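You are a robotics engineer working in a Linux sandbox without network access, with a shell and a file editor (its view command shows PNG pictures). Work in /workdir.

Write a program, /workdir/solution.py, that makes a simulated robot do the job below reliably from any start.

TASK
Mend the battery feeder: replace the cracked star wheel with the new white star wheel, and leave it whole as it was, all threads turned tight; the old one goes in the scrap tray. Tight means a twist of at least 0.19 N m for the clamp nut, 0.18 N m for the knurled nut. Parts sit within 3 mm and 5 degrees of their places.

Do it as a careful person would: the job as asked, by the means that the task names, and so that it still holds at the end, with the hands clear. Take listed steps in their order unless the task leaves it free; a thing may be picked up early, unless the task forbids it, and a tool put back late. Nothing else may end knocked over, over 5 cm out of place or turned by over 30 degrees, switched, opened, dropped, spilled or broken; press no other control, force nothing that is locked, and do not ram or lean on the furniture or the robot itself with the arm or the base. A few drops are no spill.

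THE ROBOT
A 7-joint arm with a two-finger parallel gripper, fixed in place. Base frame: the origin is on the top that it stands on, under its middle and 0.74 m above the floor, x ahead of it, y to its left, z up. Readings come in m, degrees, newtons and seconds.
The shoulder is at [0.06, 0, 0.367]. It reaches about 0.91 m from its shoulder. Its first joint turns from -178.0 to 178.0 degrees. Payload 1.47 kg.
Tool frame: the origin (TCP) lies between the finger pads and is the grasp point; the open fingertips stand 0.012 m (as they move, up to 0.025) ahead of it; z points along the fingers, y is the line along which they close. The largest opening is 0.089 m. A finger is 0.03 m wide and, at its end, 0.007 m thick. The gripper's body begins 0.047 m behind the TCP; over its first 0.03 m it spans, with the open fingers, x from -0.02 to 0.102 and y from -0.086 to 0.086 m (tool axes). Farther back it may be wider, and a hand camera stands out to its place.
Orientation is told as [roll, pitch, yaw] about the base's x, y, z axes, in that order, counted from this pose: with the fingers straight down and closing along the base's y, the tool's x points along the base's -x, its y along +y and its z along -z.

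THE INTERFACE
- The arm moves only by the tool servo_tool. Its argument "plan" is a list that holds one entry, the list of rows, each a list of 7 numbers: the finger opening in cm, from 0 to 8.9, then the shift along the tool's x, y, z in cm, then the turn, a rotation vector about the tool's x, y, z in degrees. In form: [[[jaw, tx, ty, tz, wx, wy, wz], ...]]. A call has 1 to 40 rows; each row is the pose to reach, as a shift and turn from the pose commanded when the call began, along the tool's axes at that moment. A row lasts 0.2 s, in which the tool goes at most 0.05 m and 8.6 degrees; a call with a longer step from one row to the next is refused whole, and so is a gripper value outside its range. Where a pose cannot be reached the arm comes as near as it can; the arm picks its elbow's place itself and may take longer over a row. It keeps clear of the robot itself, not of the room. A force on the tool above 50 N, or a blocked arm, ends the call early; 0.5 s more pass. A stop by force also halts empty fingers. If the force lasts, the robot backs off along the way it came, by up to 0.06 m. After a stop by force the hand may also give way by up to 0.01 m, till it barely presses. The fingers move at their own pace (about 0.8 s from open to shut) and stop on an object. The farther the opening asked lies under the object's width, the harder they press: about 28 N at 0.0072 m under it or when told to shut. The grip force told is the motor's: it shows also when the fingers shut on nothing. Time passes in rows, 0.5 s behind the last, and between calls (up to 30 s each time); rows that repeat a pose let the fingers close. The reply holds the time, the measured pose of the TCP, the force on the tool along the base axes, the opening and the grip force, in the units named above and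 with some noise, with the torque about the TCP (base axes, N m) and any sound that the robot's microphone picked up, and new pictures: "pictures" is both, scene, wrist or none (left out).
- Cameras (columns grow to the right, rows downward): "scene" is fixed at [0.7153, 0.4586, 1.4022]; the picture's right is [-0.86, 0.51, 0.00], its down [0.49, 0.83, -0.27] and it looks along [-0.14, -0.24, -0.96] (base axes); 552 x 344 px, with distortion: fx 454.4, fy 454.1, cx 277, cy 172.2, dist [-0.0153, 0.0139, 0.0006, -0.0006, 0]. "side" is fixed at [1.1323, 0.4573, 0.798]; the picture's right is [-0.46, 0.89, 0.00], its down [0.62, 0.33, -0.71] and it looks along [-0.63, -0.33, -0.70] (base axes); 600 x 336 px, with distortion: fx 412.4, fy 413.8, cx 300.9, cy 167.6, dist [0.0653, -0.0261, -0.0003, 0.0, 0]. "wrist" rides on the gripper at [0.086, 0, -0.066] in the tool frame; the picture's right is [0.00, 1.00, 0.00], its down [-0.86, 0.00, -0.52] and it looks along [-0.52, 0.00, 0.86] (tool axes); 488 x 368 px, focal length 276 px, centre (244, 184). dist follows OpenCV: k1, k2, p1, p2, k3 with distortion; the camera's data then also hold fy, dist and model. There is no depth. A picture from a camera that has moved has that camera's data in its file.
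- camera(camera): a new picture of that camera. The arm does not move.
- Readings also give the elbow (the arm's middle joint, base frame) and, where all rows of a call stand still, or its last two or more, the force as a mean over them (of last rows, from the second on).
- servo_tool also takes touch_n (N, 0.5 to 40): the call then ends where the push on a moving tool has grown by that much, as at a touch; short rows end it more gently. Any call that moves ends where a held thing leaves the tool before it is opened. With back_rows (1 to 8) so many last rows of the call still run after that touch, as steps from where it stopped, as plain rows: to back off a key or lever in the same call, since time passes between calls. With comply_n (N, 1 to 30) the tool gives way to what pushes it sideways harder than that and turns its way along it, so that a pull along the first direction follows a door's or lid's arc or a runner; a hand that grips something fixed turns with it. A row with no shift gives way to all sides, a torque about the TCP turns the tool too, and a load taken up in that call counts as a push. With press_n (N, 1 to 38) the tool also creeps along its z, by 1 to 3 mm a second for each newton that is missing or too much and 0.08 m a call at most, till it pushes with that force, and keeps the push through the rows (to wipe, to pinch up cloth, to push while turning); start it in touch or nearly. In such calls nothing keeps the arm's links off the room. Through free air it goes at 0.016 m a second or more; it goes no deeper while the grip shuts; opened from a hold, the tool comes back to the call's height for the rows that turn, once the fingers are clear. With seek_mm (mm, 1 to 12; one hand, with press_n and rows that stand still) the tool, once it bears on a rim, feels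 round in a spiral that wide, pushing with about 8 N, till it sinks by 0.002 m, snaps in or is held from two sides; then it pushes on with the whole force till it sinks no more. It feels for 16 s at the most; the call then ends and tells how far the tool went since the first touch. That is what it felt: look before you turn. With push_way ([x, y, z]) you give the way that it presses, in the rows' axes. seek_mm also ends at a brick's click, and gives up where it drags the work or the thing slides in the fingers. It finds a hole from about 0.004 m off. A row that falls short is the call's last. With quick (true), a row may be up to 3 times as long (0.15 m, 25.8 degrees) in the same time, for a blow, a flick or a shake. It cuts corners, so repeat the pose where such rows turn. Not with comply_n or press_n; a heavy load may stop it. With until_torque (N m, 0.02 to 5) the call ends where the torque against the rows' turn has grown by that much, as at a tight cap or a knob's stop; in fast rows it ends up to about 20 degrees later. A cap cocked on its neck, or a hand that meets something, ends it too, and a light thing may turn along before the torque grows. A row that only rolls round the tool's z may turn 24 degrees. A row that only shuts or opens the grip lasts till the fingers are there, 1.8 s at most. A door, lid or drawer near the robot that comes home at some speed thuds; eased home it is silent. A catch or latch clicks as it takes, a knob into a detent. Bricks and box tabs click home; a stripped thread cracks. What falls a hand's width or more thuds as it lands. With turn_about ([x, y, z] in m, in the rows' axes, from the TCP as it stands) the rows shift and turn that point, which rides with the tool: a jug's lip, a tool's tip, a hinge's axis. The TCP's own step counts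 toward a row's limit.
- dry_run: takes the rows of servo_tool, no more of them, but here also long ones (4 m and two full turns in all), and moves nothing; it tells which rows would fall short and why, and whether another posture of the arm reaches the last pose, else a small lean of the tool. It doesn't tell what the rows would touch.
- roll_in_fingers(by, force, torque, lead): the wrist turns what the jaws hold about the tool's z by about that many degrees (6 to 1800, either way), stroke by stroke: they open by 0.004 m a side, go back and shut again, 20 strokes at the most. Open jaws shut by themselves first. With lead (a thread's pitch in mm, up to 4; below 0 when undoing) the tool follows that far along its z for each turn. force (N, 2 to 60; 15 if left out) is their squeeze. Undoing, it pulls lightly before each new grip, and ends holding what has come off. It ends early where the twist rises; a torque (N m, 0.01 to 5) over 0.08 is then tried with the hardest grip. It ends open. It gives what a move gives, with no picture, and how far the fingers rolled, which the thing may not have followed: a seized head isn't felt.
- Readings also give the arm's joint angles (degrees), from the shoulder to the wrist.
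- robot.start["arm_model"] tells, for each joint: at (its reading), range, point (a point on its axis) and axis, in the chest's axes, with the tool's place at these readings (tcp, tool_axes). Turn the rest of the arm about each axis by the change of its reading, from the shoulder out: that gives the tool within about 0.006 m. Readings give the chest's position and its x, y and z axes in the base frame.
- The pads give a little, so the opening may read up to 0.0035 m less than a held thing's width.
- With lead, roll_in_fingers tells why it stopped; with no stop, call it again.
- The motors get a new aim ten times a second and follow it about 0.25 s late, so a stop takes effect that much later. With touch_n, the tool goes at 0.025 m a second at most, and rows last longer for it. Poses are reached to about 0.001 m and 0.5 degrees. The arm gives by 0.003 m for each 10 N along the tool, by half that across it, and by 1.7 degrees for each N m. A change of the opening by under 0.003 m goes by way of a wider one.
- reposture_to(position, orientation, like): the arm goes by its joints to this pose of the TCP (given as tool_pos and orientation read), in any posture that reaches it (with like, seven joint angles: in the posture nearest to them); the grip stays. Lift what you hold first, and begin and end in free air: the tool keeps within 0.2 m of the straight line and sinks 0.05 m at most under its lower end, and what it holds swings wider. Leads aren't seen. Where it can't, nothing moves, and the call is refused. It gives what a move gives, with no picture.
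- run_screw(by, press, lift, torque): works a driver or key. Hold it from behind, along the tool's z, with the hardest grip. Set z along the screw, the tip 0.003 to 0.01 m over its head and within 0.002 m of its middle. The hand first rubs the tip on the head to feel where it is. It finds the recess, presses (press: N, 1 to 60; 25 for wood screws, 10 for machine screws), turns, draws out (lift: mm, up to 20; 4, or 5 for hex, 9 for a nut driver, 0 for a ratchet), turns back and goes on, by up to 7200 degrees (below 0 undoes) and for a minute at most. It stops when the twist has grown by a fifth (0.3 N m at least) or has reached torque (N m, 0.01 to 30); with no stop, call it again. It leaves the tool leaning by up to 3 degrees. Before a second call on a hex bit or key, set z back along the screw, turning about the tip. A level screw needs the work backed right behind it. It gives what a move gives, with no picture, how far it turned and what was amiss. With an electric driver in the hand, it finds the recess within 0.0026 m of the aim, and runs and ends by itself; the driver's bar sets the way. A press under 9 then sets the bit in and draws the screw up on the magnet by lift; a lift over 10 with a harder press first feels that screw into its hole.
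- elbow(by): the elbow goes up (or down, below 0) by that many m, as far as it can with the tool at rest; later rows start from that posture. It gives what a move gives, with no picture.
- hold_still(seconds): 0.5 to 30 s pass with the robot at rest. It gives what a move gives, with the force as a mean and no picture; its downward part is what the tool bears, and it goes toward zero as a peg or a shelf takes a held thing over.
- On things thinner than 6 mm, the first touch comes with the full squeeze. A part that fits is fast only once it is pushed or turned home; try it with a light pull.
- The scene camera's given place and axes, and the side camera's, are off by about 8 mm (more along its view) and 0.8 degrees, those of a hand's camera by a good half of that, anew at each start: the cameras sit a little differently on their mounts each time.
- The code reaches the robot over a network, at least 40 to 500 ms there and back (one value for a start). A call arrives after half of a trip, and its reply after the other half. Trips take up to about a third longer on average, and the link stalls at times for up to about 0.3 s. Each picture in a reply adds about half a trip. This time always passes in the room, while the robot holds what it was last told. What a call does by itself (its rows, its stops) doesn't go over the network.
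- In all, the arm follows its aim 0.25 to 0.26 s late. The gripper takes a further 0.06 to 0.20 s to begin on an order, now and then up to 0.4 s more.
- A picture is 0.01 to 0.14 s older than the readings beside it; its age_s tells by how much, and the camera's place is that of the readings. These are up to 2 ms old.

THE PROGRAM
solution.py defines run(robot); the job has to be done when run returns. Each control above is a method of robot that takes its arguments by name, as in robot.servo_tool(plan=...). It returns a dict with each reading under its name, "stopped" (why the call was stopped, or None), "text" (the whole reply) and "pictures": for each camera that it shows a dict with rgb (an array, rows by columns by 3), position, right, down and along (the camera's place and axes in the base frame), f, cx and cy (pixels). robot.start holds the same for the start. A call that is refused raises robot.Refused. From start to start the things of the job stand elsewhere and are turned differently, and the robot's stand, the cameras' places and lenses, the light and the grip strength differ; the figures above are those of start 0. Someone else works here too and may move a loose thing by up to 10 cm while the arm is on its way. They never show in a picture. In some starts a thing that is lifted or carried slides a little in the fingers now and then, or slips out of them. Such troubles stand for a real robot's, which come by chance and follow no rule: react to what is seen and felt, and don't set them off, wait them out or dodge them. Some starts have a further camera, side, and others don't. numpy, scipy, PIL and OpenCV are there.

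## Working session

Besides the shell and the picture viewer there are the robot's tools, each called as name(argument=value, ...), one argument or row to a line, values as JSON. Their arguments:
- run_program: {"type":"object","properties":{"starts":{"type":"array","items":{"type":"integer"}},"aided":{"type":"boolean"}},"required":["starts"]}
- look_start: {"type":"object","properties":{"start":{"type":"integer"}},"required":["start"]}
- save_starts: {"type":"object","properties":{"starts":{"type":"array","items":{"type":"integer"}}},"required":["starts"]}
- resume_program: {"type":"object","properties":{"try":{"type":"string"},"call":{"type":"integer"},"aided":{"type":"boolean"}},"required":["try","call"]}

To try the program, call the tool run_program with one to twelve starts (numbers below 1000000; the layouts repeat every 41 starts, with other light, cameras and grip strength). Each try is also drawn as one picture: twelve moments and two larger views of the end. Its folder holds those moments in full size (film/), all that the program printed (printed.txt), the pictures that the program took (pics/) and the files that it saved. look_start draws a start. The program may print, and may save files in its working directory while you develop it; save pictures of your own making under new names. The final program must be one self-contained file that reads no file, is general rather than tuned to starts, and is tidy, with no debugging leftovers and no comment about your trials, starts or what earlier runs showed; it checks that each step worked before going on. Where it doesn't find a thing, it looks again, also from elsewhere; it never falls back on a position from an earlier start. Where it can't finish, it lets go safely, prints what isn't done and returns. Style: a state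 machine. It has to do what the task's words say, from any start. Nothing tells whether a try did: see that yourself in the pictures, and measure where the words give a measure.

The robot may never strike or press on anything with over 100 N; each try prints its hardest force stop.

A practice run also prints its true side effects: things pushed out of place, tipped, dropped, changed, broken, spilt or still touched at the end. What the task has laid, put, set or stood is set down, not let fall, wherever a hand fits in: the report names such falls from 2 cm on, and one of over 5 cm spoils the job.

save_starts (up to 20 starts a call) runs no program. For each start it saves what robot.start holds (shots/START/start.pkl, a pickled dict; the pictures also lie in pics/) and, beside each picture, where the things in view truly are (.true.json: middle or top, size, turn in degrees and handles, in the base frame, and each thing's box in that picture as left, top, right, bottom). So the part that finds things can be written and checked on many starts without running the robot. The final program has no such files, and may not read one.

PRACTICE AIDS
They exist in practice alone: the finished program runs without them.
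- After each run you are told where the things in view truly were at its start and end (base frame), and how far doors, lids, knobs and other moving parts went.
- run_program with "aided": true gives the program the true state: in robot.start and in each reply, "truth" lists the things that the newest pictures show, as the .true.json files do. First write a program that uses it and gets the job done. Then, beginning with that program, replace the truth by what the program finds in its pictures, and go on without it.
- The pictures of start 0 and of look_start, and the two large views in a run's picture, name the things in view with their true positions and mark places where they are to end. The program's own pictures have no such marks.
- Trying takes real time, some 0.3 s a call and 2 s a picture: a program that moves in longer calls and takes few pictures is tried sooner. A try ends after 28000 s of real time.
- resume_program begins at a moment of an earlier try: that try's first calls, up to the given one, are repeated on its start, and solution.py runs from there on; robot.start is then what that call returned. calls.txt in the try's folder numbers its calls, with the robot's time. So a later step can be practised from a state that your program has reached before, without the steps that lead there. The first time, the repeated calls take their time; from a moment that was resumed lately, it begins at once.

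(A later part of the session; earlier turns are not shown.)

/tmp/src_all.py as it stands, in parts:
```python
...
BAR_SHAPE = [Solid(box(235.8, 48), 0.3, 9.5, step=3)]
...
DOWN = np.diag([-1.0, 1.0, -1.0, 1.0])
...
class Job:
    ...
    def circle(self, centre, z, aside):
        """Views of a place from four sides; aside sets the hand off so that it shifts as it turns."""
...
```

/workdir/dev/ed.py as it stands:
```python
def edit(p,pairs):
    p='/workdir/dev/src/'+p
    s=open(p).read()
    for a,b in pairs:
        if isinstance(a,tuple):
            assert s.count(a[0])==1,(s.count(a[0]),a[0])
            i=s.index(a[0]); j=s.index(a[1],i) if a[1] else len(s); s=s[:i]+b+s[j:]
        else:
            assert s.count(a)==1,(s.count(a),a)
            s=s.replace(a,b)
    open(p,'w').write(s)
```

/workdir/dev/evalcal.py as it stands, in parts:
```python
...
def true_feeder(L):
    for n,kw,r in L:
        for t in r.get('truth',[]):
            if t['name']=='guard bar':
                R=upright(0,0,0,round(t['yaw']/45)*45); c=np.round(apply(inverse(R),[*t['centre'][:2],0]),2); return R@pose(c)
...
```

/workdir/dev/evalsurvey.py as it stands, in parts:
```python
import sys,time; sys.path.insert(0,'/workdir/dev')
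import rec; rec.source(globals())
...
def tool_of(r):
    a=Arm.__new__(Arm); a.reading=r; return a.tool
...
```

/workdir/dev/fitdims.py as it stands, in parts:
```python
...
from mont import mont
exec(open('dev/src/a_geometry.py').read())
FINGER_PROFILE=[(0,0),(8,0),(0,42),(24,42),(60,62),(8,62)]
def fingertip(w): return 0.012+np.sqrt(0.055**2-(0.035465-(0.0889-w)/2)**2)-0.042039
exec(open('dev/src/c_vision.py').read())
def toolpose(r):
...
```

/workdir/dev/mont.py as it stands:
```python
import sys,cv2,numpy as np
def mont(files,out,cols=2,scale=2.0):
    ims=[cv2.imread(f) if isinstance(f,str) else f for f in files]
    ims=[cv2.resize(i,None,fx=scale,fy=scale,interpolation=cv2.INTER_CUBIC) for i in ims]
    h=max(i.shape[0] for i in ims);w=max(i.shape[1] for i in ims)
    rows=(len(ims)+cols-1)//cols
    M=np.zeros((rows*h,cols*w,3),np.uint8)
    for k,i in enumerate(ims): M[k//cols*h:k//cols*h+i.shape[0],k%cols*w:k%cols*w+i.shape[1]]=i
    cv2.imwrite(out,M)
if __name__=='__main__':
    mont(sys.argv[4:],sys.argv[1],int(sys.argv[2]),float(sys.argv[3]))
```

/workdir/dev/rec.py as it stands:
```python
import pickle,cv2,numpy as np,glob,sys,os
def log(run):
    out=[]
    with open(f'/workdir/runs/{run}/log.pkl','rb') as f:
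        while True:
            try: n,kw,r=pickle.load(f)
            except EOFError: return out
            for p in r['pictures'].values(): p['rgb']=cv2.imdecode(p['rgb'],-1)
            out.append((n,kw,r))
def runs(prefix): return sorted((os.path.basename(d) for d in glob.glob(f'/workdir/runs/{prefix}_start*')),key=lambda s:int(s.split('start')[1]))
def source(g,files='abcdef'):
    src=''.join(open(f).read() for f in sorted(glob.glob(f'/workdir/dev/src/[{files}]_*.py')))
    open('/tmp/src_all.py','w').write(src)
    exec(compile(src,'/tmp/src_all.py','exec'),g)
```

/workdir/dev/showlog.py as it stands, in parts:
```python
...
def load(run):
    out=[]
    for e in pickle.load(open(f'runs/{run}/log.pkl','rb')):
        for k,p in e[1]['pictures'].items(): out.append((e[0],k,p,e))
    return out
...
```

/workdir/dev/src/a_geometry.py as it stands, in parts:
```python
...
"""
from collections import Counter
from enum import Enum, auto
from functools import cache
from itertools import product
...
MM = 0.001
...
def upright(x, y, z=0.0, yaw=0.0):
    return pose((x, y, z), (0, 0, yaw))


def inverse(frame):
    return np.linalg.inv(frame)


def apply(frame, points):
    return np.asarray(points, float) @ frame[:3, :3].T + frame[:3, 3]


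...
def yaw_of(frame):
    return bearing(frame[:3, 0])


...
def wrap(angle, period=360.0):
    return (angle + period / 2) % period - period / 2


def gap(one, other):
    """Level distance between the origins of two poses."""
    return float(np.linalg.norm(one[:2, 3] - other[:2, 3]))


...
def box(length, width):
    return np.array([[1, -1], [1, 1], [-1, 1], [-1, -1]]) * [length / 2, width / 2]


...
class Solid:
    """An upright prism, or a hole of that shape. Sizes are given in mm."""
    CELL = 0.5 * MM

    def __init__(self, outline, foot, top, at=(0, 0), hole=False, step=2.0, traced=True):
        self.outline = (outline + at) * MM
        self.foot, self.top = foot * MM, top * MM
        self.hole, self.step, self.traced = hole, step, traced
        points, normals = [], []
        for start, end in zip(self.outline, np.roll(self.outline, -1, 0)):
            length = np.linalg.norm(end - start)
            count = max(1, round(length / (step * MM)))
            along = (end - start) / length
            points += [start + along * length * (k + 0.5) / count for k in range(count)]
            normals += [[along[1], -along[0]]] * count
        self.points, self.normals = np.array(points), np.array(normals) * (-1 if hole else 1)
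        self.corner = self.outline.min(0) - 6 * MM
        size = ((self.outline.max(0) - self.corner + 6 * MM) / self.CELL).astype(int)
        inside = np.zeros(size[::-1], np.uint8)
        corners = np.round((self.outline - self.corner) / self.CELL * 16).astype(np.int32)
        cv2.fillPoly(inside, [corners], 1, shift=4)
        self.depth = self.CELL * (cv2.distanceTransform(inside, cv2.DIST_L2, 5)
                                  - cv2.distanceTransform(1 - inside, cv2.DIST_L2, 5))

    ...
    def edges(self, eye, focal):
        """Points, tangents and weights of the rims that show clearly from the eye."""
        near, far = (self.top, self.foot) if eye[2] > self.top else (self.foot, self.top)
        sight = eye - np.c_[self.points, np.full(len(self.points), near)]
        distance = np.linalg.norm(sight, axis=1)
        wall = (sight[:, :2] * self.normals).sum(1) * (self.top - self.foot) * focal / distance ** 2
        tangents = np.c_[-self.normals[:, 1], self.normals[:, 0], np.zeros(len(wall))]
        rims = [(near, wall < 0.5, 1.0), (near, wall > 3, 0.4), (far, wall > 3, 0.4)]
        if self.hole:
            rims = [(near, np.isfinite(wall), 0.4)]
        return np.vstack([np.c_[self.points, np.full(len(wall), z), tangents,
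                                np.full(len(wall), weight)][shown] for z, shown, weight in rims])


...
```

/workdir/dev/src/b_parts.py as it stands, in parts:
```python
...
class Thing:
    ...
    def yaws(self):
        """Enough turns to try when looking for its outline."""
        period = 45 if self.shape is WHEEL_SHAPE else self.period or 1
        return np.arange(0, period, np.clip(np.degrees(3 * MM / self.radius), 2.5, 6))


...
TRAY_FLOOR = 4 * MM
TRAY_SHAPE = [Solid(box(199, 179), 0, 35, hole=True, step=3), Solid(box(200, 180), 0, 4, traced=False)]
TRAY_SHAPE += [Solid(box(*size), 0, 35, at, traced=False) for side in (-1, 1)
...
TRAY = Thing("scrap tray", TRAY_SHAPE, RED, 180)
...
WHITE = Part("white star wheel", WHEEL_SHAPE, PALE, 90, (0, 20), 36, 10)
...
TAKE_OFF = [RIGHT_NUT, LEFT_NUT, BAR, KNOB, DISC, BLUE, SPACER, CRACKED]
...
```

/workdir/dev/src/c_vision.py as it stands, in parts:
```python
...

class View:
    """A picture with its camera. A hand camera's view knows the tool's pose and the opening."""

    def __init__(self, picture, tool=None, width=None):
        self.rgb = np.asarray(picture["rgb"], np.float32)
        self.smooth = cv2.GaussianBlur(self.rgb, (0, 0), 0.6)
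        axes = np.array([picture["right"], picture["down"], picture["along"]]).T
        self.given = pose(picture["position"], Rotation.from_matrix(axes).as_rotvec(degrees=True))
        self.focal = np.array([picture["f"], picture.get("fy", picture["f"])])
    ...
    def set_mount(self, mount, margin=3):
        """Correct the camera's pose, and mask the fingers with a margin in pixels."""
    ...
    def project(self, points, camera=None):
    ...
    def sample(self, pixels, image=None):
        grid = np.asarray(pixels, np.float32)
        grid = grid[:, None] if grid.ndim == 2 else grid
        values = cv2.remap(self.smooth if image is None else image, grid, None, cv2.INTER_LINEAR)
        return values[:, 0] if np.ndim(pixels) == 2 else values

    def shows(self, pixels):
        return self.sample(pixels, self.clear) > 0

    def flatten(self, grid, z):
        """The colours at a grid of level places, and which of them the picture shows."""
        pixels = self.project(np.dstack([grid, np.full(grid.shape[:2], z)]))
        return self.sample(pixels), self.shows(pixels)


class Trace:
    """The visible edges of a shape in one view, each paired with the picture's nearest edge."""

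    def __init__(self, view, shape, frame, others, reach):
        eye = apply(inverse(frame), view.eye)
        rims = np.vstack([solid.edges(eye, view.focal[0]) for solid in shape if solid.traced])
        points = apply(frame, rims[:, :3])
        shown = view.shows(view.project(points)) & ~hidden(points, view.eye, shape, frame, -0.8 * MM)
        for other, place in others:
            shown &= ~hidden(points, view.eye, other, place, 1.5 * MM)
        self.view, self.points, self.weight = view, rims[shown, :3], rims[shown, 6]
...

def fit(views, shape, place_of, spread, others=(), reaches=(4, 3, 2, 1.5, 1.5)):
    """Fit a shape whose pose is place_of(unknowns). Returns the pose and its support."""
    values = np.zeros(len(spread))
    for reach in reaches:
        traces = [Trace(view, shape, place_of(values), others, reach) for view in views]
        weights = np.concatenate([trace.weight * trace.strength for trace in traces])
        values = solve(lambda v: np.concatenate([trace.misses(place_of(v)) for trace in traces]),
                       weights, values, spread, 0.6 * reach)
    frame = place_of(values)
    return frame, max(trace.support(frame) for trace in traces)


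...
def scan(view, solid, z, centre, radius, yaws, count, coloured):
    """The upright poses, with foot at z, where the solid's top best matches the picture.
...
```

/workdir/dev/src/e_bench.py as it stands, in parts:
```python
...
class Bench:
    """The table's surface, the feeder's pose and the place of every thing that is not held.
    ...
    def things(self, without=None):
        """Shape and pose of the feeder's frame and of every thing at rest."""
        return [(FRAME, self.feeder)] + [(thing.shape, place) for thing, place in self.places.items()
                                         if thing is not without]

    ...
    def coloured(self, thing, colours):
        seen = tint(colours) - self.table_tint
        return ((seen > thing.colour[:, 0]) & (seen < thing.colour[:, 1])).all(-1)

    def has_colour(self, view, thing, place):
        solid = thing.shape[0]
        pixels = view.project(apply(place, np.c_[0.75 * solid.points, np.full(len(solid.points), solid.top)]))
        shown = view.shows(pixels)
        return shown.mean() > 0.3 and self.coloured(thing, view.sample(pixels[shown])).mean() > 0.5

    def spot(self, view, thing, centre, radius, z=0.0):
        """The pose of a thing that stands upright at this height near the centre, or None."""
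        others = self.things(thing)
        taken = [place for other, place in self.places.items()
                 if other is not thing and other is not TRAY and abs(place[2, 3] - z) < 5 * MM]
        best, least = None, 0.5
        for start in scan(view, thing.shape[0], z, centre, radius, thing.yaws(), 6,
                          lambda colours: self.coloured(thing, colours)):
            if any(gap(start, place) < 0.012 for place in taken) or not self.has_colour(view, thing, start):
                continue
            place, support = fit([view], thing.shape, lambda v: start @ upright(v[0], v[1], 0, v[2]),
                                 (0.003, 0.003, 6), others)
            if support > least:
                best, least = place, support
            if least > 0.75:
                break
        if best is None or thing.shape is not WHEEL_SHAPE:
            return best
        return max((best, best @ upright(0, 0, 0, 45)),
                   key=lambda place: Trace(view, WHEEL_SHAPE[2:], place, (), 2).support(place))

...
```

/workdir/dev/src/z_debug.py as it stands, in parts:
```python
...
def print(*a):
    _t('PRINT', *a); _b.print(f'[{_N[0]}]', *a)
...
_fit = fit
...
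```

View /workdir/v/m.png

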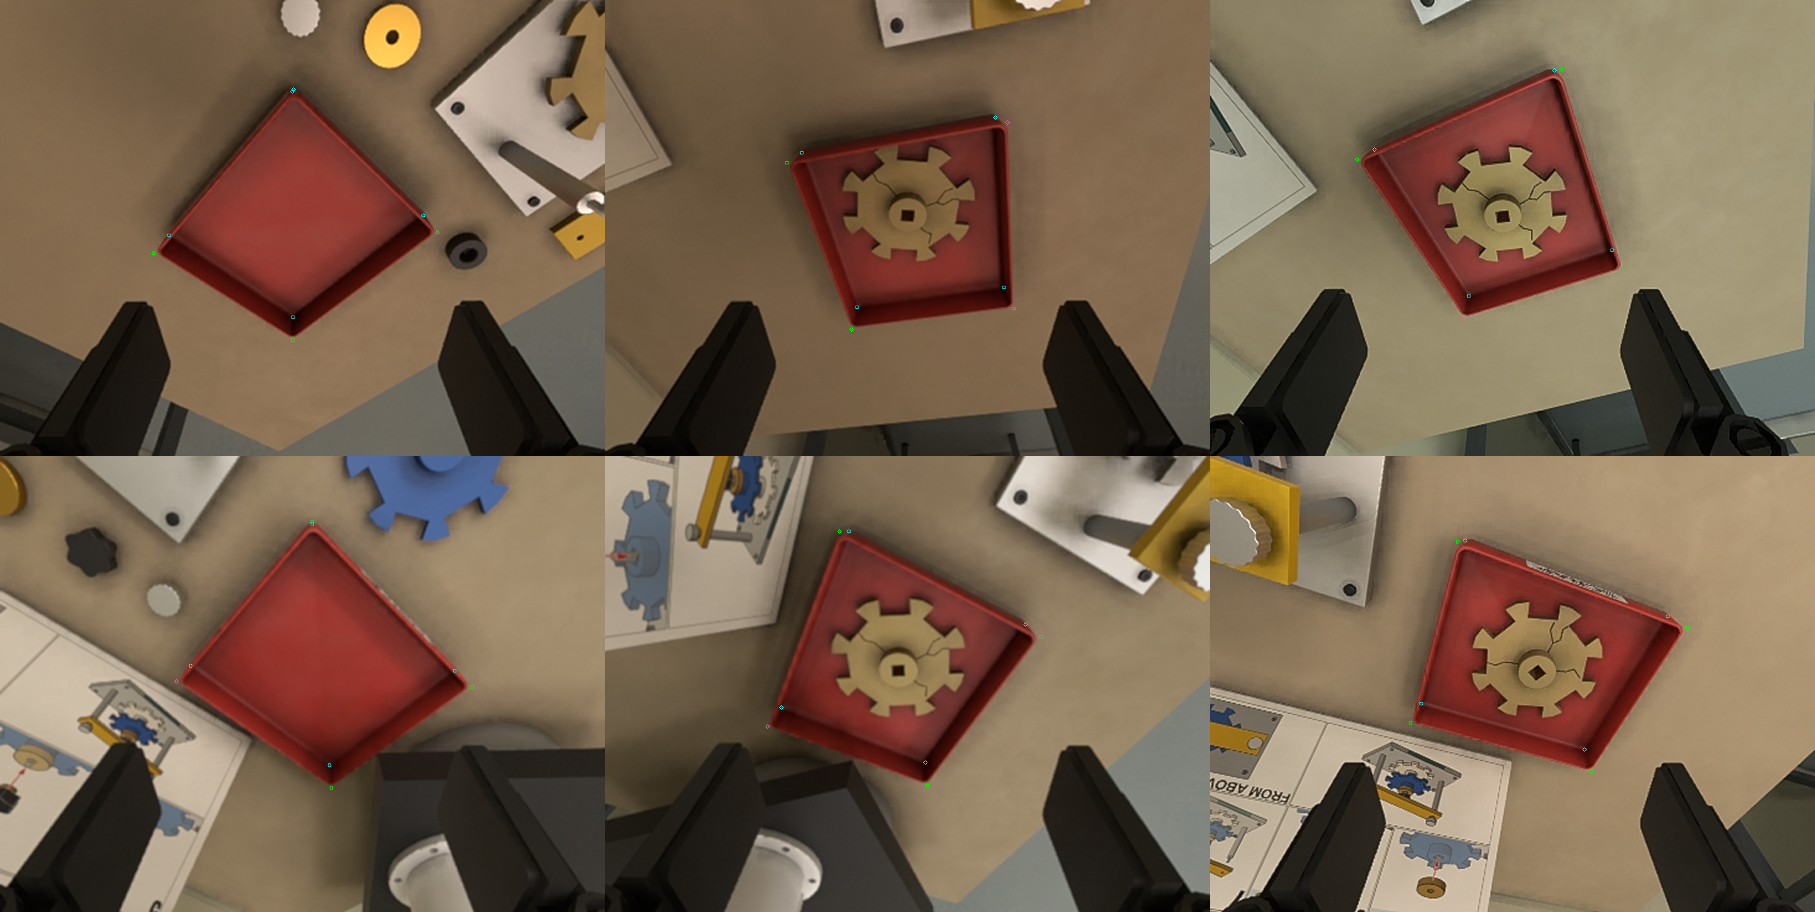

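```bash
cd /workdir && cat > /tmp/e.py <<'EOF'
import sys; sys.path.insert(0,'/workdir/dev')
from ed import edit
edit('a_geometry.py',[('from collections import Counter\n','from collections import Counter\nfrom copy import copy\n')])
edit('b_parts.py',[(('TRAY_SHAPE = [Solid','\nTAN ='),'''TRAY_BLOCK = [Solid(box(199, 179), 0.5, 35, step=3)]
TRAY_SHAPE = [Solid(box(200, 180), 0, 4)]
TRAY_SHAPE += [Solid(box(*size), 0, 35, at) for side in (-1, 1)
               for size, at in (((200, 3), (0, side * 88.5)), ((3, 180), (side * 98.5, 0)))]
''')])
edit('c_vision.py',[('''        return self.sample(pixels), self.shows(pixels)
''','''        return self.sample(pixels), self.shows(pixels)

    def flooded(self, mask):
        """A copy in which the hull of the mask's biggest patch has one even colour."""
        count, labels, stats, _ = cv2.connectedComponentsWithStats(mask.astype(np.uint8) & self.clear)
        result = copy(self)
        if count > 1:
            patch = labels == 1 + stats[1:, cv2.CC_STAT_AREA].argmax()
            hull = cv2.convexHull(cv2.findNonZero(patch.astype(np.uint8)))
            flat = cv2.fillConvexPoly(self.rgb.copy(), hull, np.median(self.rgb[patch], 0).tolist())
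            result.smooth = cv2.GaussianBlur(flat, (0, 0), 0.6)
        return result
''')])
edit('e_bench.py',[(('    def has_colour','        if best is None or thing'),'''    def has_colour(self, view, thing, solid, place):
        pixels = view.project(apply(place, np.c_[0.75 * solid.points, np.full(len(solid.points), solid.top)]))
        shown = view.shows(pixels)
        return shown.mean() > 0.3 and self.coloured(thing, view.sample(pixels[shown])).mean() > 0.5

    def spot(self, view, thing, centre, radius, z=0.0):
        """The pose of a thing that stands upright at this height near the centre, or None."""
        shape, others = thing.shape, self.things(thing)
        if thing is TRAY:
            shape, view = TRAY_BLOCK, view.flooded(self.coloured(TRAY, view.smooth))
        taken = [place for other, place in self.places.items()
                 if TRAY not in (thing, other) and other is not thing and abs(place[2, 3] - z) < 5 * MM]
        best, least = None, 0.5
        for start in scan(view, shape[0], z, centre, radius, thing.yaws(), 6,
                          lambda colours: self.coloured(thing, colours)):
            if any(gap(start, place) < 0.012 for place in taken) or not self.has_colour(view, thing, shape[0], start):
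                continue
            place, support = fit([view], shape, lambda v: start @ upright(v[0], v[1], 0, v[2]),
                                 (0.003, 0.003, 6), others)
            if support > least:
                best, least = place, support
            if least > 0.75:
                break
''')])
EOF
python3 /tmp/e.py; cat > dev/evaltray.py <<'EOF'
import sys,pickle; sys.path.insert(0,'/workdir/dev')
from evalsurvey import *
D=pickle.load(open('/tmp/tray.pkl','rb'))
TH={t.name:t for t in TAKE_OFF+[WHITE,TRAY]}
last=[0]; _fit=fit
def fit(*a,**k):
    r=_fit(*a,**k); last[0]=max(last[0],r[1]); return r
for d in D:
    if d['state'] not in ('survey','choose','inspect') and not (d['state']=='put_down' and d['part'].startswith('cracked')): continue
    if d['i']>10 and d['state']=='survey': continue
    v=View(d['pic'],d['tool'],d['width']); v.set_mount(d['mount'])
    T=upright(*d['true']['top'][:2],0,d['true']['yaw'])
    B=Bench.__new__(Bench); B.feeder=d['feeder']; B.table_tint=d['tint']; B.places={TH[n]:p for n,p in d['places'].items()}
    vis=v.shows(v.project(apply(T,np.c_[TRAY_BLOCK[0].points,np.full(len(TRAY_BLOCK[0].points),.035)]))).mean()
    if vis<0.2: continue
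    last[0]=0; p=B.spot(v,TRAY,T[:2,3]+(0.05,-0.04),0.25)
    print(d['run'][9:],d['i'],d['state'][:3],f'v{vis:.1f} s{last[0]:.2f}',None if p is None else (np.round((inverse(T)@p)[:2,3]*1000).astype(int).tolist(),round(wrap(yaw_of(p)-yaw_of(T),180))),end=' | ')
EOF
timeout 550 python3 -u dev/evaltray.py
```

```text
3 2 cho v0.8 s0.00 ([0, 0], 1) | 3 6 cho v0.5 s0.00 ([17, 0], 0) | 3 8 cho v1.0 s0.00 ([1, 0], 0) | 3 11 cho v0.9 s0.00 ([2, -1], 0) | 3 13 cho v0.3 s0.00 None | 3 17 cho v0.2 s0.00 None | 3 59 cho v0.6 s0.00 ([-2, -1], 0) | 3 97 cho v0.3 s0.00 None | 3 119 cho v0.4 s0.00 ([34, -1], 0) | 3 153 cho v0.2 s0.00 None | 3 224 put v0.6 s0.00 ([2, 0], 0) | 3 229 cho v0.7 s0.00 ([-2, 0], 0) | 3 440 cho v0.3 s0.00 None | 3 495 cho v0.9 s0.00 ([0, -1], 0) | 5 4 cho v0.8 s0.00 None | 5 6 cho v0.8 s0.00 ([-2, 1], 0) | 5 13 cho v0.4 s0.00 ([32, 2], 0) | 5 15 cho v0.5 s0.00 None | 5 58 cho v0.2 s0.00 None | 5 95 cho v0.3 s0.00 None | 5 98 cho v0.3 s0.00 None | 5 189 cho v0.2 s0.00 None | 5 226 put v0.5 s0.00 ([0, 0], 0) | 5 231 cho v0.5 s0.00 ([-2, 0], 0) | 5 279 cho v0.2 s0.00 ([-1, -36], 0) | 5 364 cho v0.4 s0.00 ([35, 1], 1) | 5 419 cho v0.3 s0.00 None | 5 465 cho v0.8 s0.00 ([-2, -1], 0) | 5 514 cho v0.5 s0.00 None | 5 516 cho v1.0 s0.00 ([-1, 2], 0) | 5 518 cho v1.0 s0.00 ([-2, 2], 1) | 5 520 cho v1.0 s0.00 ([-1, 0], 1) | 5 526 cho v0.8 s0.00 ([1, 0], 0) | 11 2 cho v0.7 s0.00 ([-1, 0], 0) | 11 4 cho v0.6 s0.00 ([18, 0], 0) | 11 8 cho v0.8 s0.00 ([-1, 1], 1) | 11 15 cho v0.3 s0.00 ([31, 0], -90) | 11 17 cho v0.9 s0.00 ([-1, 1], 0) | 11 59 cho v0.6 s0.00 ([16, 0], 0) | 11 97 cho v0.3 s0.00 ([16, 8], 1) | 11 119 cho v0.2 s0.00 ([66, 10], -90) | 11 155 cho v0.3 s0.00 None | 11 172 cho v0.3 s0.00 ([28, 1], 0) | 11 188 cho v0.3 s0.00 ([1, -40], 0) | 11 192 cho v0.2 s0.00 None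 | 11 225 put v0.7 s0.00 ([0, -1], 0) | 11 230 cho v0.7 s0.00 ([0, 3], 0) | 11 272 cho v0.2 s0.00 None | 11 276 cho v0.3 s0.00 None | 11 294 cho v0.3 s0.00 ([28, 3], 0) | 11 314 cho v0.3 s0.00 ([27, 3], 2) | 11 397 cho v0.3 s0.00 None | 11 417 cho v0.3 s0.00 ([15, 8], -90) | 11 419 cho v0.3 s0.00 ([5, 8], 0) | 11 468 cho v0.3 s0.00 None | 11 523 cho v1.0 s0.00 ([0, 0], 0) | 11 525 cho v1.0 s0.00 ([0, 1], 0) | 20 2 cho v1.0 s0.00 ([-1, 1], 0) | 20 4 cho v0.5 s0.00 ([15, 2], 0) | 20 8 cho v0.8 s0.00 ([0, 2], 0) | 20 11 cho v0.3 s0.00 ([28, 1], 0) | 20 15 cho v0.2 s0.00 None | 20 17 cho v0.7 s0.00 ([-1, 1], 0) | 20 19 cho v0.2 s0.00 None | 20 59 cho v0.6 s0.00 ([-1, 0], 0) | 20 119 cho v0.3 s0.00 ([35, 1], 0) | 20 155 cho v0.4 s0.00 ([25, 0], 0) | 20 226 put v0.6 s0.00 ([0, 0], 0) | 20 231 cho v0.6 s0.00 ([0, 0], 0) | 20 258 cho v0.3 s0.00 ([10, -10], -90) | 20 450 cho v0.3 s0.00 ([2, 1], 0) | 20 465 cho v0.3 s0.00 None | 20 516 cho v1.0 s0.00 ([0, 0], 0) | 20 518 cho v1.0 s0.00 ([0, 2], 0) | 32 2 cho v0.7 s0.00 ([2, -5], 0) | 32 4 cho v0.6 s0.00 ([20, 0], 0) | 32 8 cho v0.8 s0.00 ([15, 1], 0) | 32 15 cho v0.3 s0.00 None | 32 17 cho v0.9 s0.00 ([2, 0], 0) | 32 59 cho v0.5 s0.00 ([16, 0], 0) | 32 118 cho v0.2 s0.00 None | 32 170 cho v0.2 s0.00 None | 32 224 put v0.5 s0.00 ([9, 10], 89) | 32 229 cho v0.5 s0.00 ([0, 1], 0) | 32 438 cho v0.3 s0.00 ([2, 0], 0) | 32 492 cho v1.0 s0.00 ([1, 0], 0) | 32 494 cho v1.0 s0.00 ([1, 0], 0) | 36 4 cho v0.8 s0.00 None | 36 6 cho v0.8 s0.00 ([-1, 1], 0) | 36 13 cho v0.5 s0.00 None | 36 15 cho v0.6 s0.00 ([-2, -3], 0) | 36 60 cho v0.3 s0.00 None | 36 97 cho v0.3 s0.00 None | 36 100 cho v0.3 s0.00 None | 36 153 cho v0.2 s0.00 None | 36 156 cho v0.2 s0.00 None | 36 191 cho v0.2 s0.00 ([1, -38], 0) | 36 229 put v0.6 s0.00 ([-1, 0], 0) | 36 234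 cho v0.6 s0.00 ([-1, 0], 0) | 36 282 cho v0.3 s0.00 None | 36 299 cho v0.3 s0.00 None | 36 321 cho v0.3 s0.00 ([27, 0], 0) | 36 366 cho v0.4 s0.00 ([35, 1], 0) | 36 389 cho v0.3 s0.00 None | 36 444 cho v0.5 s0.00 ([-2, -1], -1) | 36 496 cho v0.4 s0.00 ([44, 1], 0) | 36 498 cho v1.0 s0.00 ([-1, 0], 0) | 36 500 cho v1.0 s0.00 ([-1, 1], 0) | 36 502 cho v1.0 s0.00 ([-1, 0], 0) | 36 508 cho v0.9 s0.00 ([1, 1], 0) | 36 510 cho v1.0 s0.00 ([-1, 1], 0) | 38 2 cho v0.9 s0.00 ([1, 1], 0) | 38 4 cho v0.5 s0.00 ([20, 2], 0) | 38 8 cho v0.8 s0.00 ([1, 1], 1) | 38 15 cho v0.2 s0.00 None | 38 17 cho v0.7 s0.00 ([-2, 1], 0) | 38 61 cho v0.6 s0.00 ([17, 0], 0) | 38 98 cho v0.3 s0.00 None | 38 120 cho v0.2 s0.00 ([67, 11], 90) | 3 3 cho v0.8 s0.00 ([1, 0], 0) | 3 8 cho v0.5 s0.00 ([17, 1], 0) | 3 10 cho v1.0 s0.00 ([0, 0], 0) | 3 13 cho v0.8 s0.00 ([-1, -1], 1) | 3 15 cho v0.3 s0.00 None | 3 19 cho v0.2 s0.00 None | 3 62 cho v0.6 s0.00 ([17, 0], 0) | 3 97 cho v0.3 s0.00 None | 3 117 cho v0.3 s0.00 ([34, 0], 0) | 3 151 cho v0.3 s0.00 None | 3 169 cho v0.3 s0.00 None | 3 222 put v0.8 s0.00 None | 4 3 cho v1.0 s0.00 ([1, 1], 0) | 4 5 cho v0.5 s0.00 ([17, 2], 0) | 4 10 cho v0.9 s0.00 ([1, 1], 0) | 4 13 cho v0.3 s0.00 ([41, 10], 90) | 4 17 cho v0.3 s0.00 None | 4 19 cho v0.9 s0.00 ([0, 1], 0) | 4 61 cho v0.6 s0.00 ([0, 0], 0) | 4 98 cho v0.3 s0.00 ([7, 0], 0) | 4 120 cho v0.4 s0.00 ([33, 0], 0) | 4 230 put v0.6 s0.00 ([0, 0], 0) | 4 235 cho v0.6 s0.00 ([0, 0], 0) | 4 397 cho v0.3 s0.00 ([11, 29], 90) | 4 448 cho v0.4 s0.00 ([4, 1], 0) | 4 499 cho v0.8 s0.00 ([0, 0], 0) | 5 5 cho v0.8 s0.00 ([16, 3], 2) | 5 8 cho v0.8 s0.00 ([-2, 2], 0) | 5 15 cho v0.4 s0.00 ([33, 2], 0) | 5 17 cho v0.5 s0.00 None | 5 62 cho v0.2 s0.00 None | 5 97 cho v0.3 s0.00 None | 5 100 cho v0.3 s0.00 None | 5 190 cho v0.3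 s0.00 None | 5 227 put v0.5 s0.00 ([0, 0], 0) | 5 232 cho v0.6 s0.00 ([0, 0], 0) | 9 3 cho v1.0 s0.00 ([2, 0], 0) | 9 5 cho v0.5 s0.00 ([17, 1], 0) | 9 10 cho v0.8 s0.00 ([1, 1], 1) | 9 17 cho v0.3 s0.00 None | 9 19 cho v0.9 s0.00 ([2, -1], 0) | 9 65 cho v0.5 s0.00 ([16, 0], 0) | 9 175 cho v0.2 s0.00 None | 9 227 put v0.6 s0.00 ([0, 0], 0) | 9 232 cho v0.6 s0.00 ([-10, 10], 90) | 9 436 cho v0.4 s0.00 ([5, 0], 0) | 9 491 cho v0.8 s0.00 ([1, 1], 0) | 26 3 cho v0.8 s0.00 ([1, 1], 1) | 26 8 cho v0.4 s0.00 ([19, 2], 0) | 26 10 cho v1.0 s0.00 ([1, 1], 0) | 26 13 cho v0.8 s0.00 ([1, 1], 0) | 26 15 cho v0.3 s0.00 None | 26 60 cho v0.6 s0.00 ([-1, 0], 0) | 26 118 cho v0.2 s0.00 None | 26 168 cho v0.3 s0.00 None | 26 222 put v0.6 s0.00 ([-36, 1], 0) | 26 227 cho v0.6 s0.00 ([0, 0], 0) | 26 452 cho v0.3 s0.00 None | 26 512 cho v1.0 s0.00 ([3, 1], 0) | 35 3 cho v0.9 s0.00 ([0, 0], 1) | 35 5 cho v0.6 s0.00 ([17, 0], 0) | 35 10 cho v0.9 s0.00 ([0, 1], 0) | 35 17 cho v0.3 s0.00 None | 35 19 cho v0.8 s0.00 ([0, -1], 0) | 35 61 cho v0.6 s0.00 ([16, -1], 0) | 35 96 cho v0.3 s0.00 None | 35 118 cho v0.2 s0.00 None | 35 150 cho v0.3 s0.00 ([22, -11], -90) | 35 153 cho v0.3 s0.00 None | 35 173 cho v0.3 s0.00 None | 35 223 put v0.6 s0.00 ([-1, -1], 0) | 35 228 cho v0.7 s0.00 ([-1, -1], 0) | 35 318 cho v0.3 s0.00 ([0, 3], 0) | 35 403 cho v0.2 s0.00 None | 35 448 cho v0.3 s0.00 ([1, 0], 0) | 35 498 cho v1.0 s0.00 ([-1, -1], 0) | 
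```

```bash
cd /workdir && cat > /tmp/e.py <<'EOF'
import sys; sys.path.insert(0,'/workdir/dev')
from ed import edit
edit('a_geometry.py',[('''    """An upright prism, or a hole of that shape. Sizes are given in mm."""''','''    """An upright prism, or a hole of that shape. Sizes are given in mm.

    Its edges are looked for in pictures if it is traced; if it is plain, only its silhouette is.
    """'''),
('step=2.0, traced=True):','step=2.0, traced=True, plain=False):'),
('self.hole, self.step, self.traced = hole, step, traced','self.hole, self.step, self.traced, self.plain = hole, step, traced, plain'),
('''        if self.hole:
            rims = [(near, np.isfinite(wall), 0.4)]
''','''        if self.hole:
            rims = [(near, np.isfinite(wall), 0.4)]
        if self.plain:
            rims = [(near, wall <= 0, 1.0), (far, wall > 0, 1.0)]
''')])
edit('b_parts.py',[('0.5, 35, step=3)]','0.5, 35, step=3, plain=True)]')])
edit('e_bench.py',[('''        shape, others = thing.shape, self.things(thing)
        if thing is TRAY:
            shape, view = TRAY_BLOCK, view.flooded(self.coloured(TRAY, view.smooth))
''','''        shape, others, reaches = thing.shape, self.things(thing), REACHES
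        if thing is TRAY:
            shape, reaches = TRAY_BLOCK, (24, 16, 8) + REACHES
            view = view.flooded(self.coloured(TRAY, view.smooth))
'''),('(0.003, 0.003, 6), others)','(0.003, 0.003, 6), others, reaches)')])
edit('c_vision.py',[('reaches=(4, 3, 2, 1.5, 1.5)):','reaches=REACHES):'),('class View:','REACHES = (4, 3, 2, 1.5, 1.5)    # pixels within which an edge is sought, pass by pass\n\n\nclass View:')])
EOF
python3 /tmp/e.py; cat > dev/evaltray.py <<'EOF'
import sys,pickle; sys.path.insert(0,'/workdir/dev')
import rec; rec.source(globals())
D=pickle.load(open('/tmp/tray.pkl','rb'))
TH={t.name:t for t in TAKE_OFF+[WHITE,TRAY]}
last=[0]; _fit=fit
def fit(*a,**k):
    r=_fit(*a,**k); last[0]=max(last[0],r[1]); return r
R=[]
for d in D:
    v=View(d['pic'],d['tool'],d['width']); v.set_mount(d['mount'])
    T=upright(*d['true']['top'][:2],0,d['true']['yaw'])
    B=Bench.__new__(Bench); B.feeder=d['feeder']; B.table_tint=d['tint']; B.places={TH[n]:p for n,p in d['places'].items()}
    vis=Trace(v,TRAY_BLOCK,T,(),2).seen
    if vis<0.35: continue
    last[0]=0; p=B.spot(v,TRAY,T[:2,3]+(0.05,-0.04),0.25)
    R.append((vis,last[0],np.nan if p is None else gap(p,T)*1000,0 if p is None else abs(wrap(yaw_of(p)-yaw_of(T),180)),0 if p is None else Trace(v,TRAY_BLOCK,p,B.things(TRAY),2).seen))
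    if vis>.6 and not R[-1][2]<5: print(d['run'],d['i'],np.round(R[-1],2))
R=np.array(R)
for a,b in ((.35,.5),(.5,.6),(.6,.7),(.7,.8),(.8,.9),(.9,1.1)):
    r=R[(R[:,0]>a)&(R[:,0]<=b)]; print(a,len(r),'none',np.isnan(r[:,2]).sum(),'bad',(r[:,2]>5).sum(),'sup',np.round(np.percentile(r[:,1],(10,50)),2),'err',np.round(np.nanpercentile(r[:,2],(50,90,100)),1))
EOF
timeout 550 python3 -u dev/evaltray.py
```

```text
017_start5 15 [0.63 0.48  nan 0.   0.  ]
015_start3 222 [0.75 0.4   nan 0.   0.  ]
015_start5 17 [0.62 0.47  nan 0.   0.  ]
015_start26 416 [ 0.77  0.63 14.06 89.36  0.41]
0.35 34 none 6 bad 10 sup [0.34 0.76] err [ 1.9 14.  56.2]
0.5 23 none 3 bad 1 sup [0.46 0.83] err [ 1.3  2.1 14.8]
0.6 20 none 2 bad 0 sup [0.54 0.82] err [0.8 1.9 2.3]
0.7 21 none 1 bad 1 sup [0.57 0.75] err [ 1.6  2.4 14.1]
0.8 25 none 0 bad 0 sup [0.73 0.77] err [1.3 2.5 3. ]
0.9 35 none 0 bad 0 sup [0.7  0.78] err [0.9 1.7 2.4]
```

```bash
cd /workdir && for s in 20 3 5 36 32 11; do echo "== $s"; awk '/FIT guard bar/{f=1} f{print} /PICK_UP left/{if(f)exit}' runs/017_start$s/trace.txt | grep -v "PICK_UP left" | cut -c1-170; done | head -90
```

```text
== 20
[375 704s] FIT guard bar seat
[376 706s]   stop: stopped in row 5: the held thing left the tool; the commande [0.4467, 0.2721, 0.1804] [0.5, -0.5, -0.8] -0.01
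[376 706s] PRINT Trouble: the guard bar has left the fingers.
[376 706s] RECOVER guard bar seat
[378 710s] SEARCH guard bar seat
[380 712s]   spot guard bar [446.4, 271.5, 0.0] y-0.4 l0.0 sup 0.94
[380 712s] PICK_UP guard bar seat
[382 716s]   spot guard bar [446.8, 271.5, 0.0] y-0.4 l0.0 sup 0.93
[387 724s] FIT guard bar seat
[391 730s]   held guard bar [0.2, -0.2, 0.0] y-0.1 l0.1 in hand [-2.2, 0.2, 26.1] y-0.1 l172.3 sup 0.91
[391 730s]   feeder_in [0.0, -0.1, 0.0] y0.0 l0.0 sup 0.94
[396 737s]   feel_down foot 114.6 aim 111.0 F [-0.2, 0.0, 5.7]
[399 741s]   seated guard bar [0.2, -0.6, -0.1] y0.2 l0.0 sup 0.89
== 3
[382 705s] FIT guard bar seat
[386 710s]   held guard bar [1.4, -0.5, -0.4] y-0.0 l0.0 in hand [-3.8, -0.5, 26.4] y179.8 l171.8 sup 0.81
[386 710s]   feeder_in [0.0, -0.1, 0.0] y0.0 l0.0 sup 0.91
[389 714s]   feel_down foot 131.2 aim 111.0 F [-0.6, -0.1, 0.3]
[390 720s]   stop: stopped in row 3: it sank and bears again, or is held from t [0.5155, -0.1889, 0.1406] [-0.5, 0.0, 1.0] -0.05
[391 721s]   feel_down foot 113.8 aim 111.0 F [-2.9, 1.3, 4.7]
[394 725s]   seated guard bar [0.2, -0.2, -0.6] y-0.1 l0.0 sup 0.79
== 5
[374 849s] FIT guard bar seat
[378 857s]   held guard bar [-0.6, -0.0, -0.1] y-0.1 l0.2 in hand [-2.9, 0.0, 26.6] y-0.1 l172.0 sup 0.83
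[378 857s]   feeder_in [-0.0, -0.0, 0.0] y-0.0 l0.0 sup 0.90
[382 863s]   feel_down foot 131.5 aim 111.0 F [-0.5, 0.2, 2.4]
[384 882s]   feel_down foot 130.1 aim 111.0 F [0.4, 0.0, 1.0]
[386 902s]   feel_down foot 128.6 aim 111.0 F [-0.7, -0.4, 4.2]
[388 921s]   feel_down foot 127.3 aim 111.0 F [-3.1, 2.8, 9.1]
[388 921s] PRINT Trouble: the guard bar does not go on.
[388 921s] RECOVER guard bar seat
[389 923s] PUT_DOWN guard bar table
[393 929s]   held guard bar [-0.0, -0.1, 4.0] y-0.2 l0.2 in hand [-2.4, 0.2, 22.7] y0.1 l171.8 sup 0.82
[395 935s]   feel_down foot 2.3 aim -6.0 F [-0.8, 0.3, -0.3]
[398 940s]   spot guard bar [238.6, -551.0, 0.0] y134.8 l0.0 sup 0.90
[398 940s] PICK_UP guard bar seat
[400 943s]   spot guard bar [238.8, -550.6, 0.0] y134.8 l0.0 sup 0.89
[407 955s] FIT guard bar seat
[411 961s]   held guard bar [-0.3, 0.4, -0.1] y0.1 l0.2 in hand [-3.1, -0.4, 26.6] y0.2 l171.6 sup 0.82
[411 961s]   feeder_in [0.0, 0.1, 0.0] y0.0 l0.0 sup 0.89
[416 970s]   feel_down foot 115.0 aim 111.0 F [0.0, 0.6, -1.0]
[419 975s]   seated guard bar [-0.1, -0.0, -0.1] y-0.1 l0.0 sup 0.81
== 36
[375 710s] FIT guard bar seat
[379 717s]   held guard bar [-0.8, 0.4, -0.2] y-0.0 l0.1 in hand [-2.7, -0.4, 26.1] y0.1 l172.0 sup 0.89
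[379 717s]   feeder_in [0.0, 0.1, 0.0] y0.0 l0.0 sup 0.96
[384 723s]   feel_down foot 131.6 aim 111.0 F [-0.3, -0.7, -0.2]
[385 728s]   stop: stopped in row 3: it sank and bears again, or is held from t [0.3317, -0.4446, 0.1409] [-0.1, 0.5, -0.3] 0.02
[386 729s]   feel_down foot 114.5 aim 111.0 F [0.2, 0.8, 3.1]
[389 733s]   seated guard bar [-0.0, 0.1, -0.4] y0.1 l0.0 sup 0.90
== 32
[376 710s] FIT guard bar seat
[380 717s]   held guard bar [0.5, -0.1, -0.1] y-0.2 l0.0 in hand [-3.0, -0.1, 25.1] y-179.9 l172.1 sup 0.86
[380 717s]   feeder_in [-0.0, 0.1, 0.0] y-0.0 l0.0 sup 0.92
[384 723s]   feel_down foot 115.0 aim 111.0 F [-3.3, -1.1, 0.9]
[387 727s]   seated guard bar [0.0, -0.3, -0.3] y-0.1 l0.0 sup 0.85
== 11
[382 748s] FIT guard bar seat
[386 755s]   held guard bar [-0.4, 0.0, -0.1] y-0.1 l0.1 in hand [-2.5, -0.0, 26.2] y0.3 l172.3 sup 0.90
[386 755s]   feeder_in [-0.0, -0.1, 0.0] y0.0 l0.0 sup 0.96
[391 763s]   feel_down foot 114.7 aim 111.0 F [-0.1, -0.1, 0.1]
[394 767s]   seated guard bar [0.0, -0.5, -0.4] y-0.0 l0.0 sup 0.89
```

```bash
cd /workdir && cat > /tmp/t.py <<'EOF'
import sys; sys.path.insert(0,'/workdir/dev')
from evalsurvey import *
from evalcal import true_feeder
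for run,a,b in (('017_start5',378,388),('017_start5',411,416),('017_start3',386,391),('017_start36',379,386),('017_start32',380,384)):
    L=rec.log(run); F=true_feeder(L); print(run)
    for i in range(a,b+1):
        n,kw,r=L[i]; T=inverse(F)@tool_of(r)
        t=[t for t in r.get('truth',[]) if t['name']=='guard bar']
        tt=(np.round(apply(inverse(F),t[0]['centre'])*1000,1).tolist(),round(wrap(t[0]['yaw']-yaw_of(F),180),1),t[0]['tilt']) if t and 'wrist' in r['pictures'] else ''
        e=Rotation.from_matrix((T@DOWN)[:3,:3]).as_euler('xyz',True)
        print(' ',i,np.round(T[:3,3]*1000,1).tolist(),np.round(e,1).tolist(),np.round(F[:3,:3].T@r['contact_force'],1).tolist(),np.round(F[:3,:3].T@r['wrist_torque'],2).tolist(),tt)
EOF
python3 /tmp/t.py
```

```text
017_start5
  378 [-1.9, 1.7, 173.7] [0.1, 7.8, 179.9] [-0.1, -0.6, -0.8] [-0.01, 0.01, 0.01] ([5.1, 1.5, 152.0], 0.0, 0)
  379 [0.1, -0.1, 169.0] [0.1, 7.8, 179.9] [-0.7, -0.0, -1.0] [-0.04, 0.01, 0.0] 
  380 [-1.1, 0.2, 164.5] [-0.2, 8.3, 179.9] [-0.6, 0.5, -1.0] [0.03, 0.0, -0.02] 
  381 [-0.9, -0.0, 164.6] [0.5, 8.0, 180.0] [0.6, -0.3, -2.4] [-0.06, 0.03, 0.0] 
  382 [-0.2, -0.1, 158.2] [0.5, 8.1, 179.9] [-0.5, -0.2, 2.4] [0.03, 0.47, 0.02] 
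  383 [2.3, -0.8, 156.8] [0.3, 8.3, 179.6] [-0.1, 0.1, 6.9] [0.04, 0.0, 0.24] 
  384 [1.2, -1.0, 156.8] [0.4, 8.5, 179.6] [0.3, 0.3, 1.0] [0.0, -0.17, -0.04] 
  385 [2.0, -3.2, 155.6] [0.5, 8.5, 179.6] [-1.5, 0.4, 5.0] [0.01, -0.54, 0.09] 
  386 [0.3, -3.7, 155.3] [0.4, 8.5, 179.5] [-0.2, -0.8, 4.2] [0.03, 0.48, 0.01] 
  387 [1.8, -5.8, 154.1] [0.4, 8.2, 179.3] [2.1, -0.5, 6.2] [0.02, 0.43, 0.12] 
  388 [0.3, -6.1, 154.0] [0.4, 8.3, 179.5] [-4.2, -0.2, 9.1] [0.02, 0.5, -0.02] 
017_start5
  411 [-1.1, -0.5, 173.2] [-0.2, 8.1, -179.5] [-0.4, 0.4, -1.6] [-0.03, -0.03, 0.04] ([0.8, 0.1, 152.0], 0.0, 0)
  412 [-0.1, 0.0, 168.5] [-0.4, 8.6, 180.0] [0.2, 0.2, -2.4] [-0.0, 0.03, 0.0] 
  413 [-1.3, -0.5, 165.7] [-0.4, 8.6, 180.0] [0.2, 0.2, -1.1] [-0.01, 0.01, 0.04] 
  414 [-0.2, -0.8, 164.9] [0.3, 8.3, -179.5] [0.8, 0.7, -1.4] [0.01, 0.02, -0.01] 
  415 [-0.4, -0.8, 164.3] [-0.4, 8.5, -179.6] [-0.1, -0.0, -0.8] [0.01, 0.01, 0.04] 
  416 [-1.2, -0.4, 141.8] [-0.4, 8.4, 179.9] [-0.4, 0.4, -1.0] [-0.01, 0.04, 0.0] 
017_start3
  386 [1.1, -0.4, 173.3] [0.2, 8.2, 0.1] [-0.9, 0.5, -1.8] [0.01, 0.0, -0.01] ([-0.6, -0.5, 152.0], 0.0, 0)
  387 [0.4, -0.4, 168.6] [0.2, 8.2, -0.3] [0.4, -0.2, -1.7] [-0.04, 0.01, 0.01] 
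  388 [-0.3, -0.2, 164.7] [0.2, 8.2, 0.1] [-1.2, 0.1, -2.1] [0.01, -0.01, -0.03] 
  389 [-1.2, -0.8, 157.9] [0.2, 8.5, 0.1] [0.4, 0.5, 0.3] [0.04, 0.18, -0.05] 
  390 [1.9, -0.9, 140.6] [0.4, 8.5, 0.1] [0.4, 0.4, 1.0] [-0.02, -0.29, -0.05] 
  391 [1.5, -0.9, 140.5] [0.3, 8.5, 0.1] [3.0, 1.1, 4.7] [0.01, 0.32, -0.08] 
017_start36
  379 [-2.0, 0.5, 173.4] [0.0, 7.9, -179.9] [0.6, -0.3, -1.6] [0.0, -0.01, 0.0] ([0.1, 0.8, 152.0], 0.0, 0)
  380 [-0.8, 0.5, 167.9] [0.0, 7.9, -179.9] [0.1, 0.0, -1.7] [0.01, -0.01, 0.02] 
  381 [0.3, -0.5, 163.8] [0.0, 7.9, -179.9] [-0.2, -0.1, -0.1] [-0.02, 0.02, 0.0] 
  382 [-1.7, -0.0, 164.1] [0.1, 8.6, -179.9] [0.3, -0.1, -2.1] [-0.02, 0.01, -0.02] 
  383 [-0.5, -0.4, 163.7] [0.0, 7.8, -179.9] [0.5, -0.2, -0.9] [-0.02, -0.01, -0.01] 
  384 [0.6, -0.5, 157.8] [0.1, 8.3, -179.8] [0.3, -0.7, -0.2] [0.03, 0.11, -0.02] 
  385 [-1.1, 0.2, 140.9] [0.2, 8.0, -179.8] [-0.4, 0.3, -0.3] [0.02, 0.02, 0.02] 
  386 [-0.9, -0.1, 140.7] [0.2, 8.2, -179.8] [-0.4, 0.7, 3.1] [0.07, 0.44, -0.05] 
017_start32
  380 [0.7, 0.9, 171.8] [-0.1, 7.9, -0.4] [-0.1, 0.1, -1.8] [0.0, 0.0, 0.02] ([-1.0, 1.0, 152.0], -1.0, 0)
  381 [1.3, 0.6, 167.4] [-0.1, 7.9, 0.1] [0.1, 0.0, -0.8] [-0.01, -0.02, 0.01] 
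  382 [0.3, -0.3, 163.3] [-0.1, 7.9, 0.1] [0.5, 0.1, -1.1] [-0.01, -0.0, 0.02] 
  383 [0.8, 0.4, 163.3] [-0.1, 7.9, 0.1] [-0.1, -0.1, -1.1] [0.0, 0.0, 0.02] 
  384 [1.4, 0.3, 140.2] [-0.1, 8.0, 0.1] [3.3, 1.1, 0.9] [0.04, 0.27, -0.06] 
```

```bash
cd /workdir && grep -n -B1 -A3 "PICK_UP guard bar seat" runs/017_start5/trace.txt | head -12 | cut -c1-150; cat > /tmp/t.py <<'EOF'
import sys,pickle; sys.path.insert(0,'/workdir/dev')
from evalsurvey import *
run='017_start5'; L=rec.log(run)
S=[]
try:
    with open(f'/workdir/runs/{run}/states.pkl','rb') as f:
        while True: S.append(pickle.load(f))
except EOFError: pass
ims=[]
for i in range(364,394):
    n,kw,r=L[i]
    if 'wrist' not in r['pictures']: continue
    t=[t for t in r.get('truth',[]) if t['name']=='guard bar'][0]; print(i,t['centre'],t['yaw'],r['tool_pos'])
    v=View(r['pictures']['wrist'],tool_of(r),r['width']); v.set_mount(S[-1]['mount'])
    T=upright(*t['centre'][:2],t['foot_top_z'][0],t['yaw'])
    print([round(fit([v],BAR_SHAPE,lambda y:T@upright(dx*MM,0)@upright(*y),(1e-4,1e-3,1e-3,1))[1],2) for dx in range(-8,9,2)])
    im=cv2.resize(np.ascontiguousarray(r['pictures']['wrist']['rgb'][...,::-1]),None,fx=2,fy=2,interpolation=cv2.INTER_CUBIC)
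    tr=Trace(v,BAR_SHAPE,T,(),2)
    for p in v.project(apply(T,tr.points)): cv2.circle(im,tuple(np.round((p+.5)*2-.5).astype(int).tolist()),1,(255,0,0),-1)
    ims.append(im)
mont(ims[-3:],'v/m.png',3,0.62)
EOF
python3 /tmp/t.py
```

```text
109-[364 831s]   twists [-0.02, 0.0, 0.22, 0.25, 0.33, 0.01, -0.04, 0.0] grip 0.1
110:[364 831s] PICK_UP guard bar seat
111-[367 837s]   spot guard bar [231.8, -544.6, 0.0] y135.1 l0.0 sup 0.79
112-[374 849s] FIT guard bar seat
113-[378 857s]   held guard bar [-0.6, -0.0, -0.1] y-0.1 l0.2 in hand [-2.9, 0.0, 26.6] y-0.1 l172.0 sup 0.83
--
124-[398 940s]   spot guard bar [238.6, -551.0, 0.0] y134.8 l0.0 sup 0.90
125:[398 940s] PICK_UP guard bar seat
126-[400 943s]   spot guard bar [238.8, -550.6, 0.0] y134.8 l0.0 sup 0.89
127-[407 955s] FIT guard bar seat
128-[411 961s]   held guard bar [-0.3, 0.4, -0.1] y0.1 l0.2 in hand [-3.1, -0.4, 26.6] y0.2 l171.6 sup 0.82
364 [0.236, -0.548, 0.005] -45.0 [0.3316, -0.4456, 0.1821]
[0.65, 0.68, 0.67, 0.79, 0.85, 0.78, 0.66, 0.68, 0.66]
367 [0.236, -0.548, 0.005] -45.0 [0.2349, -0.5479, 0.086]
[0.77, 0.79, 0.81, 0.81, 0.91, 0.89, 0.82, 0.82, 0.82]
378 [0.337, -0.448, 0.152] -45.0 [0.3322, -0.4429, 0.1737]
[0.79, 0.81, 0.79, 0.79, 0.81, 0.78, 0.79, 0.81, 0.79]
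393 [0.238, -0.551, 0.054] -45.0 [0.2333, -0.5468, 0.0714]
[0.82, 0.82, 0.82, 0.81, 0.82, 0.82, 0.81, 0.82, 0.82]
```

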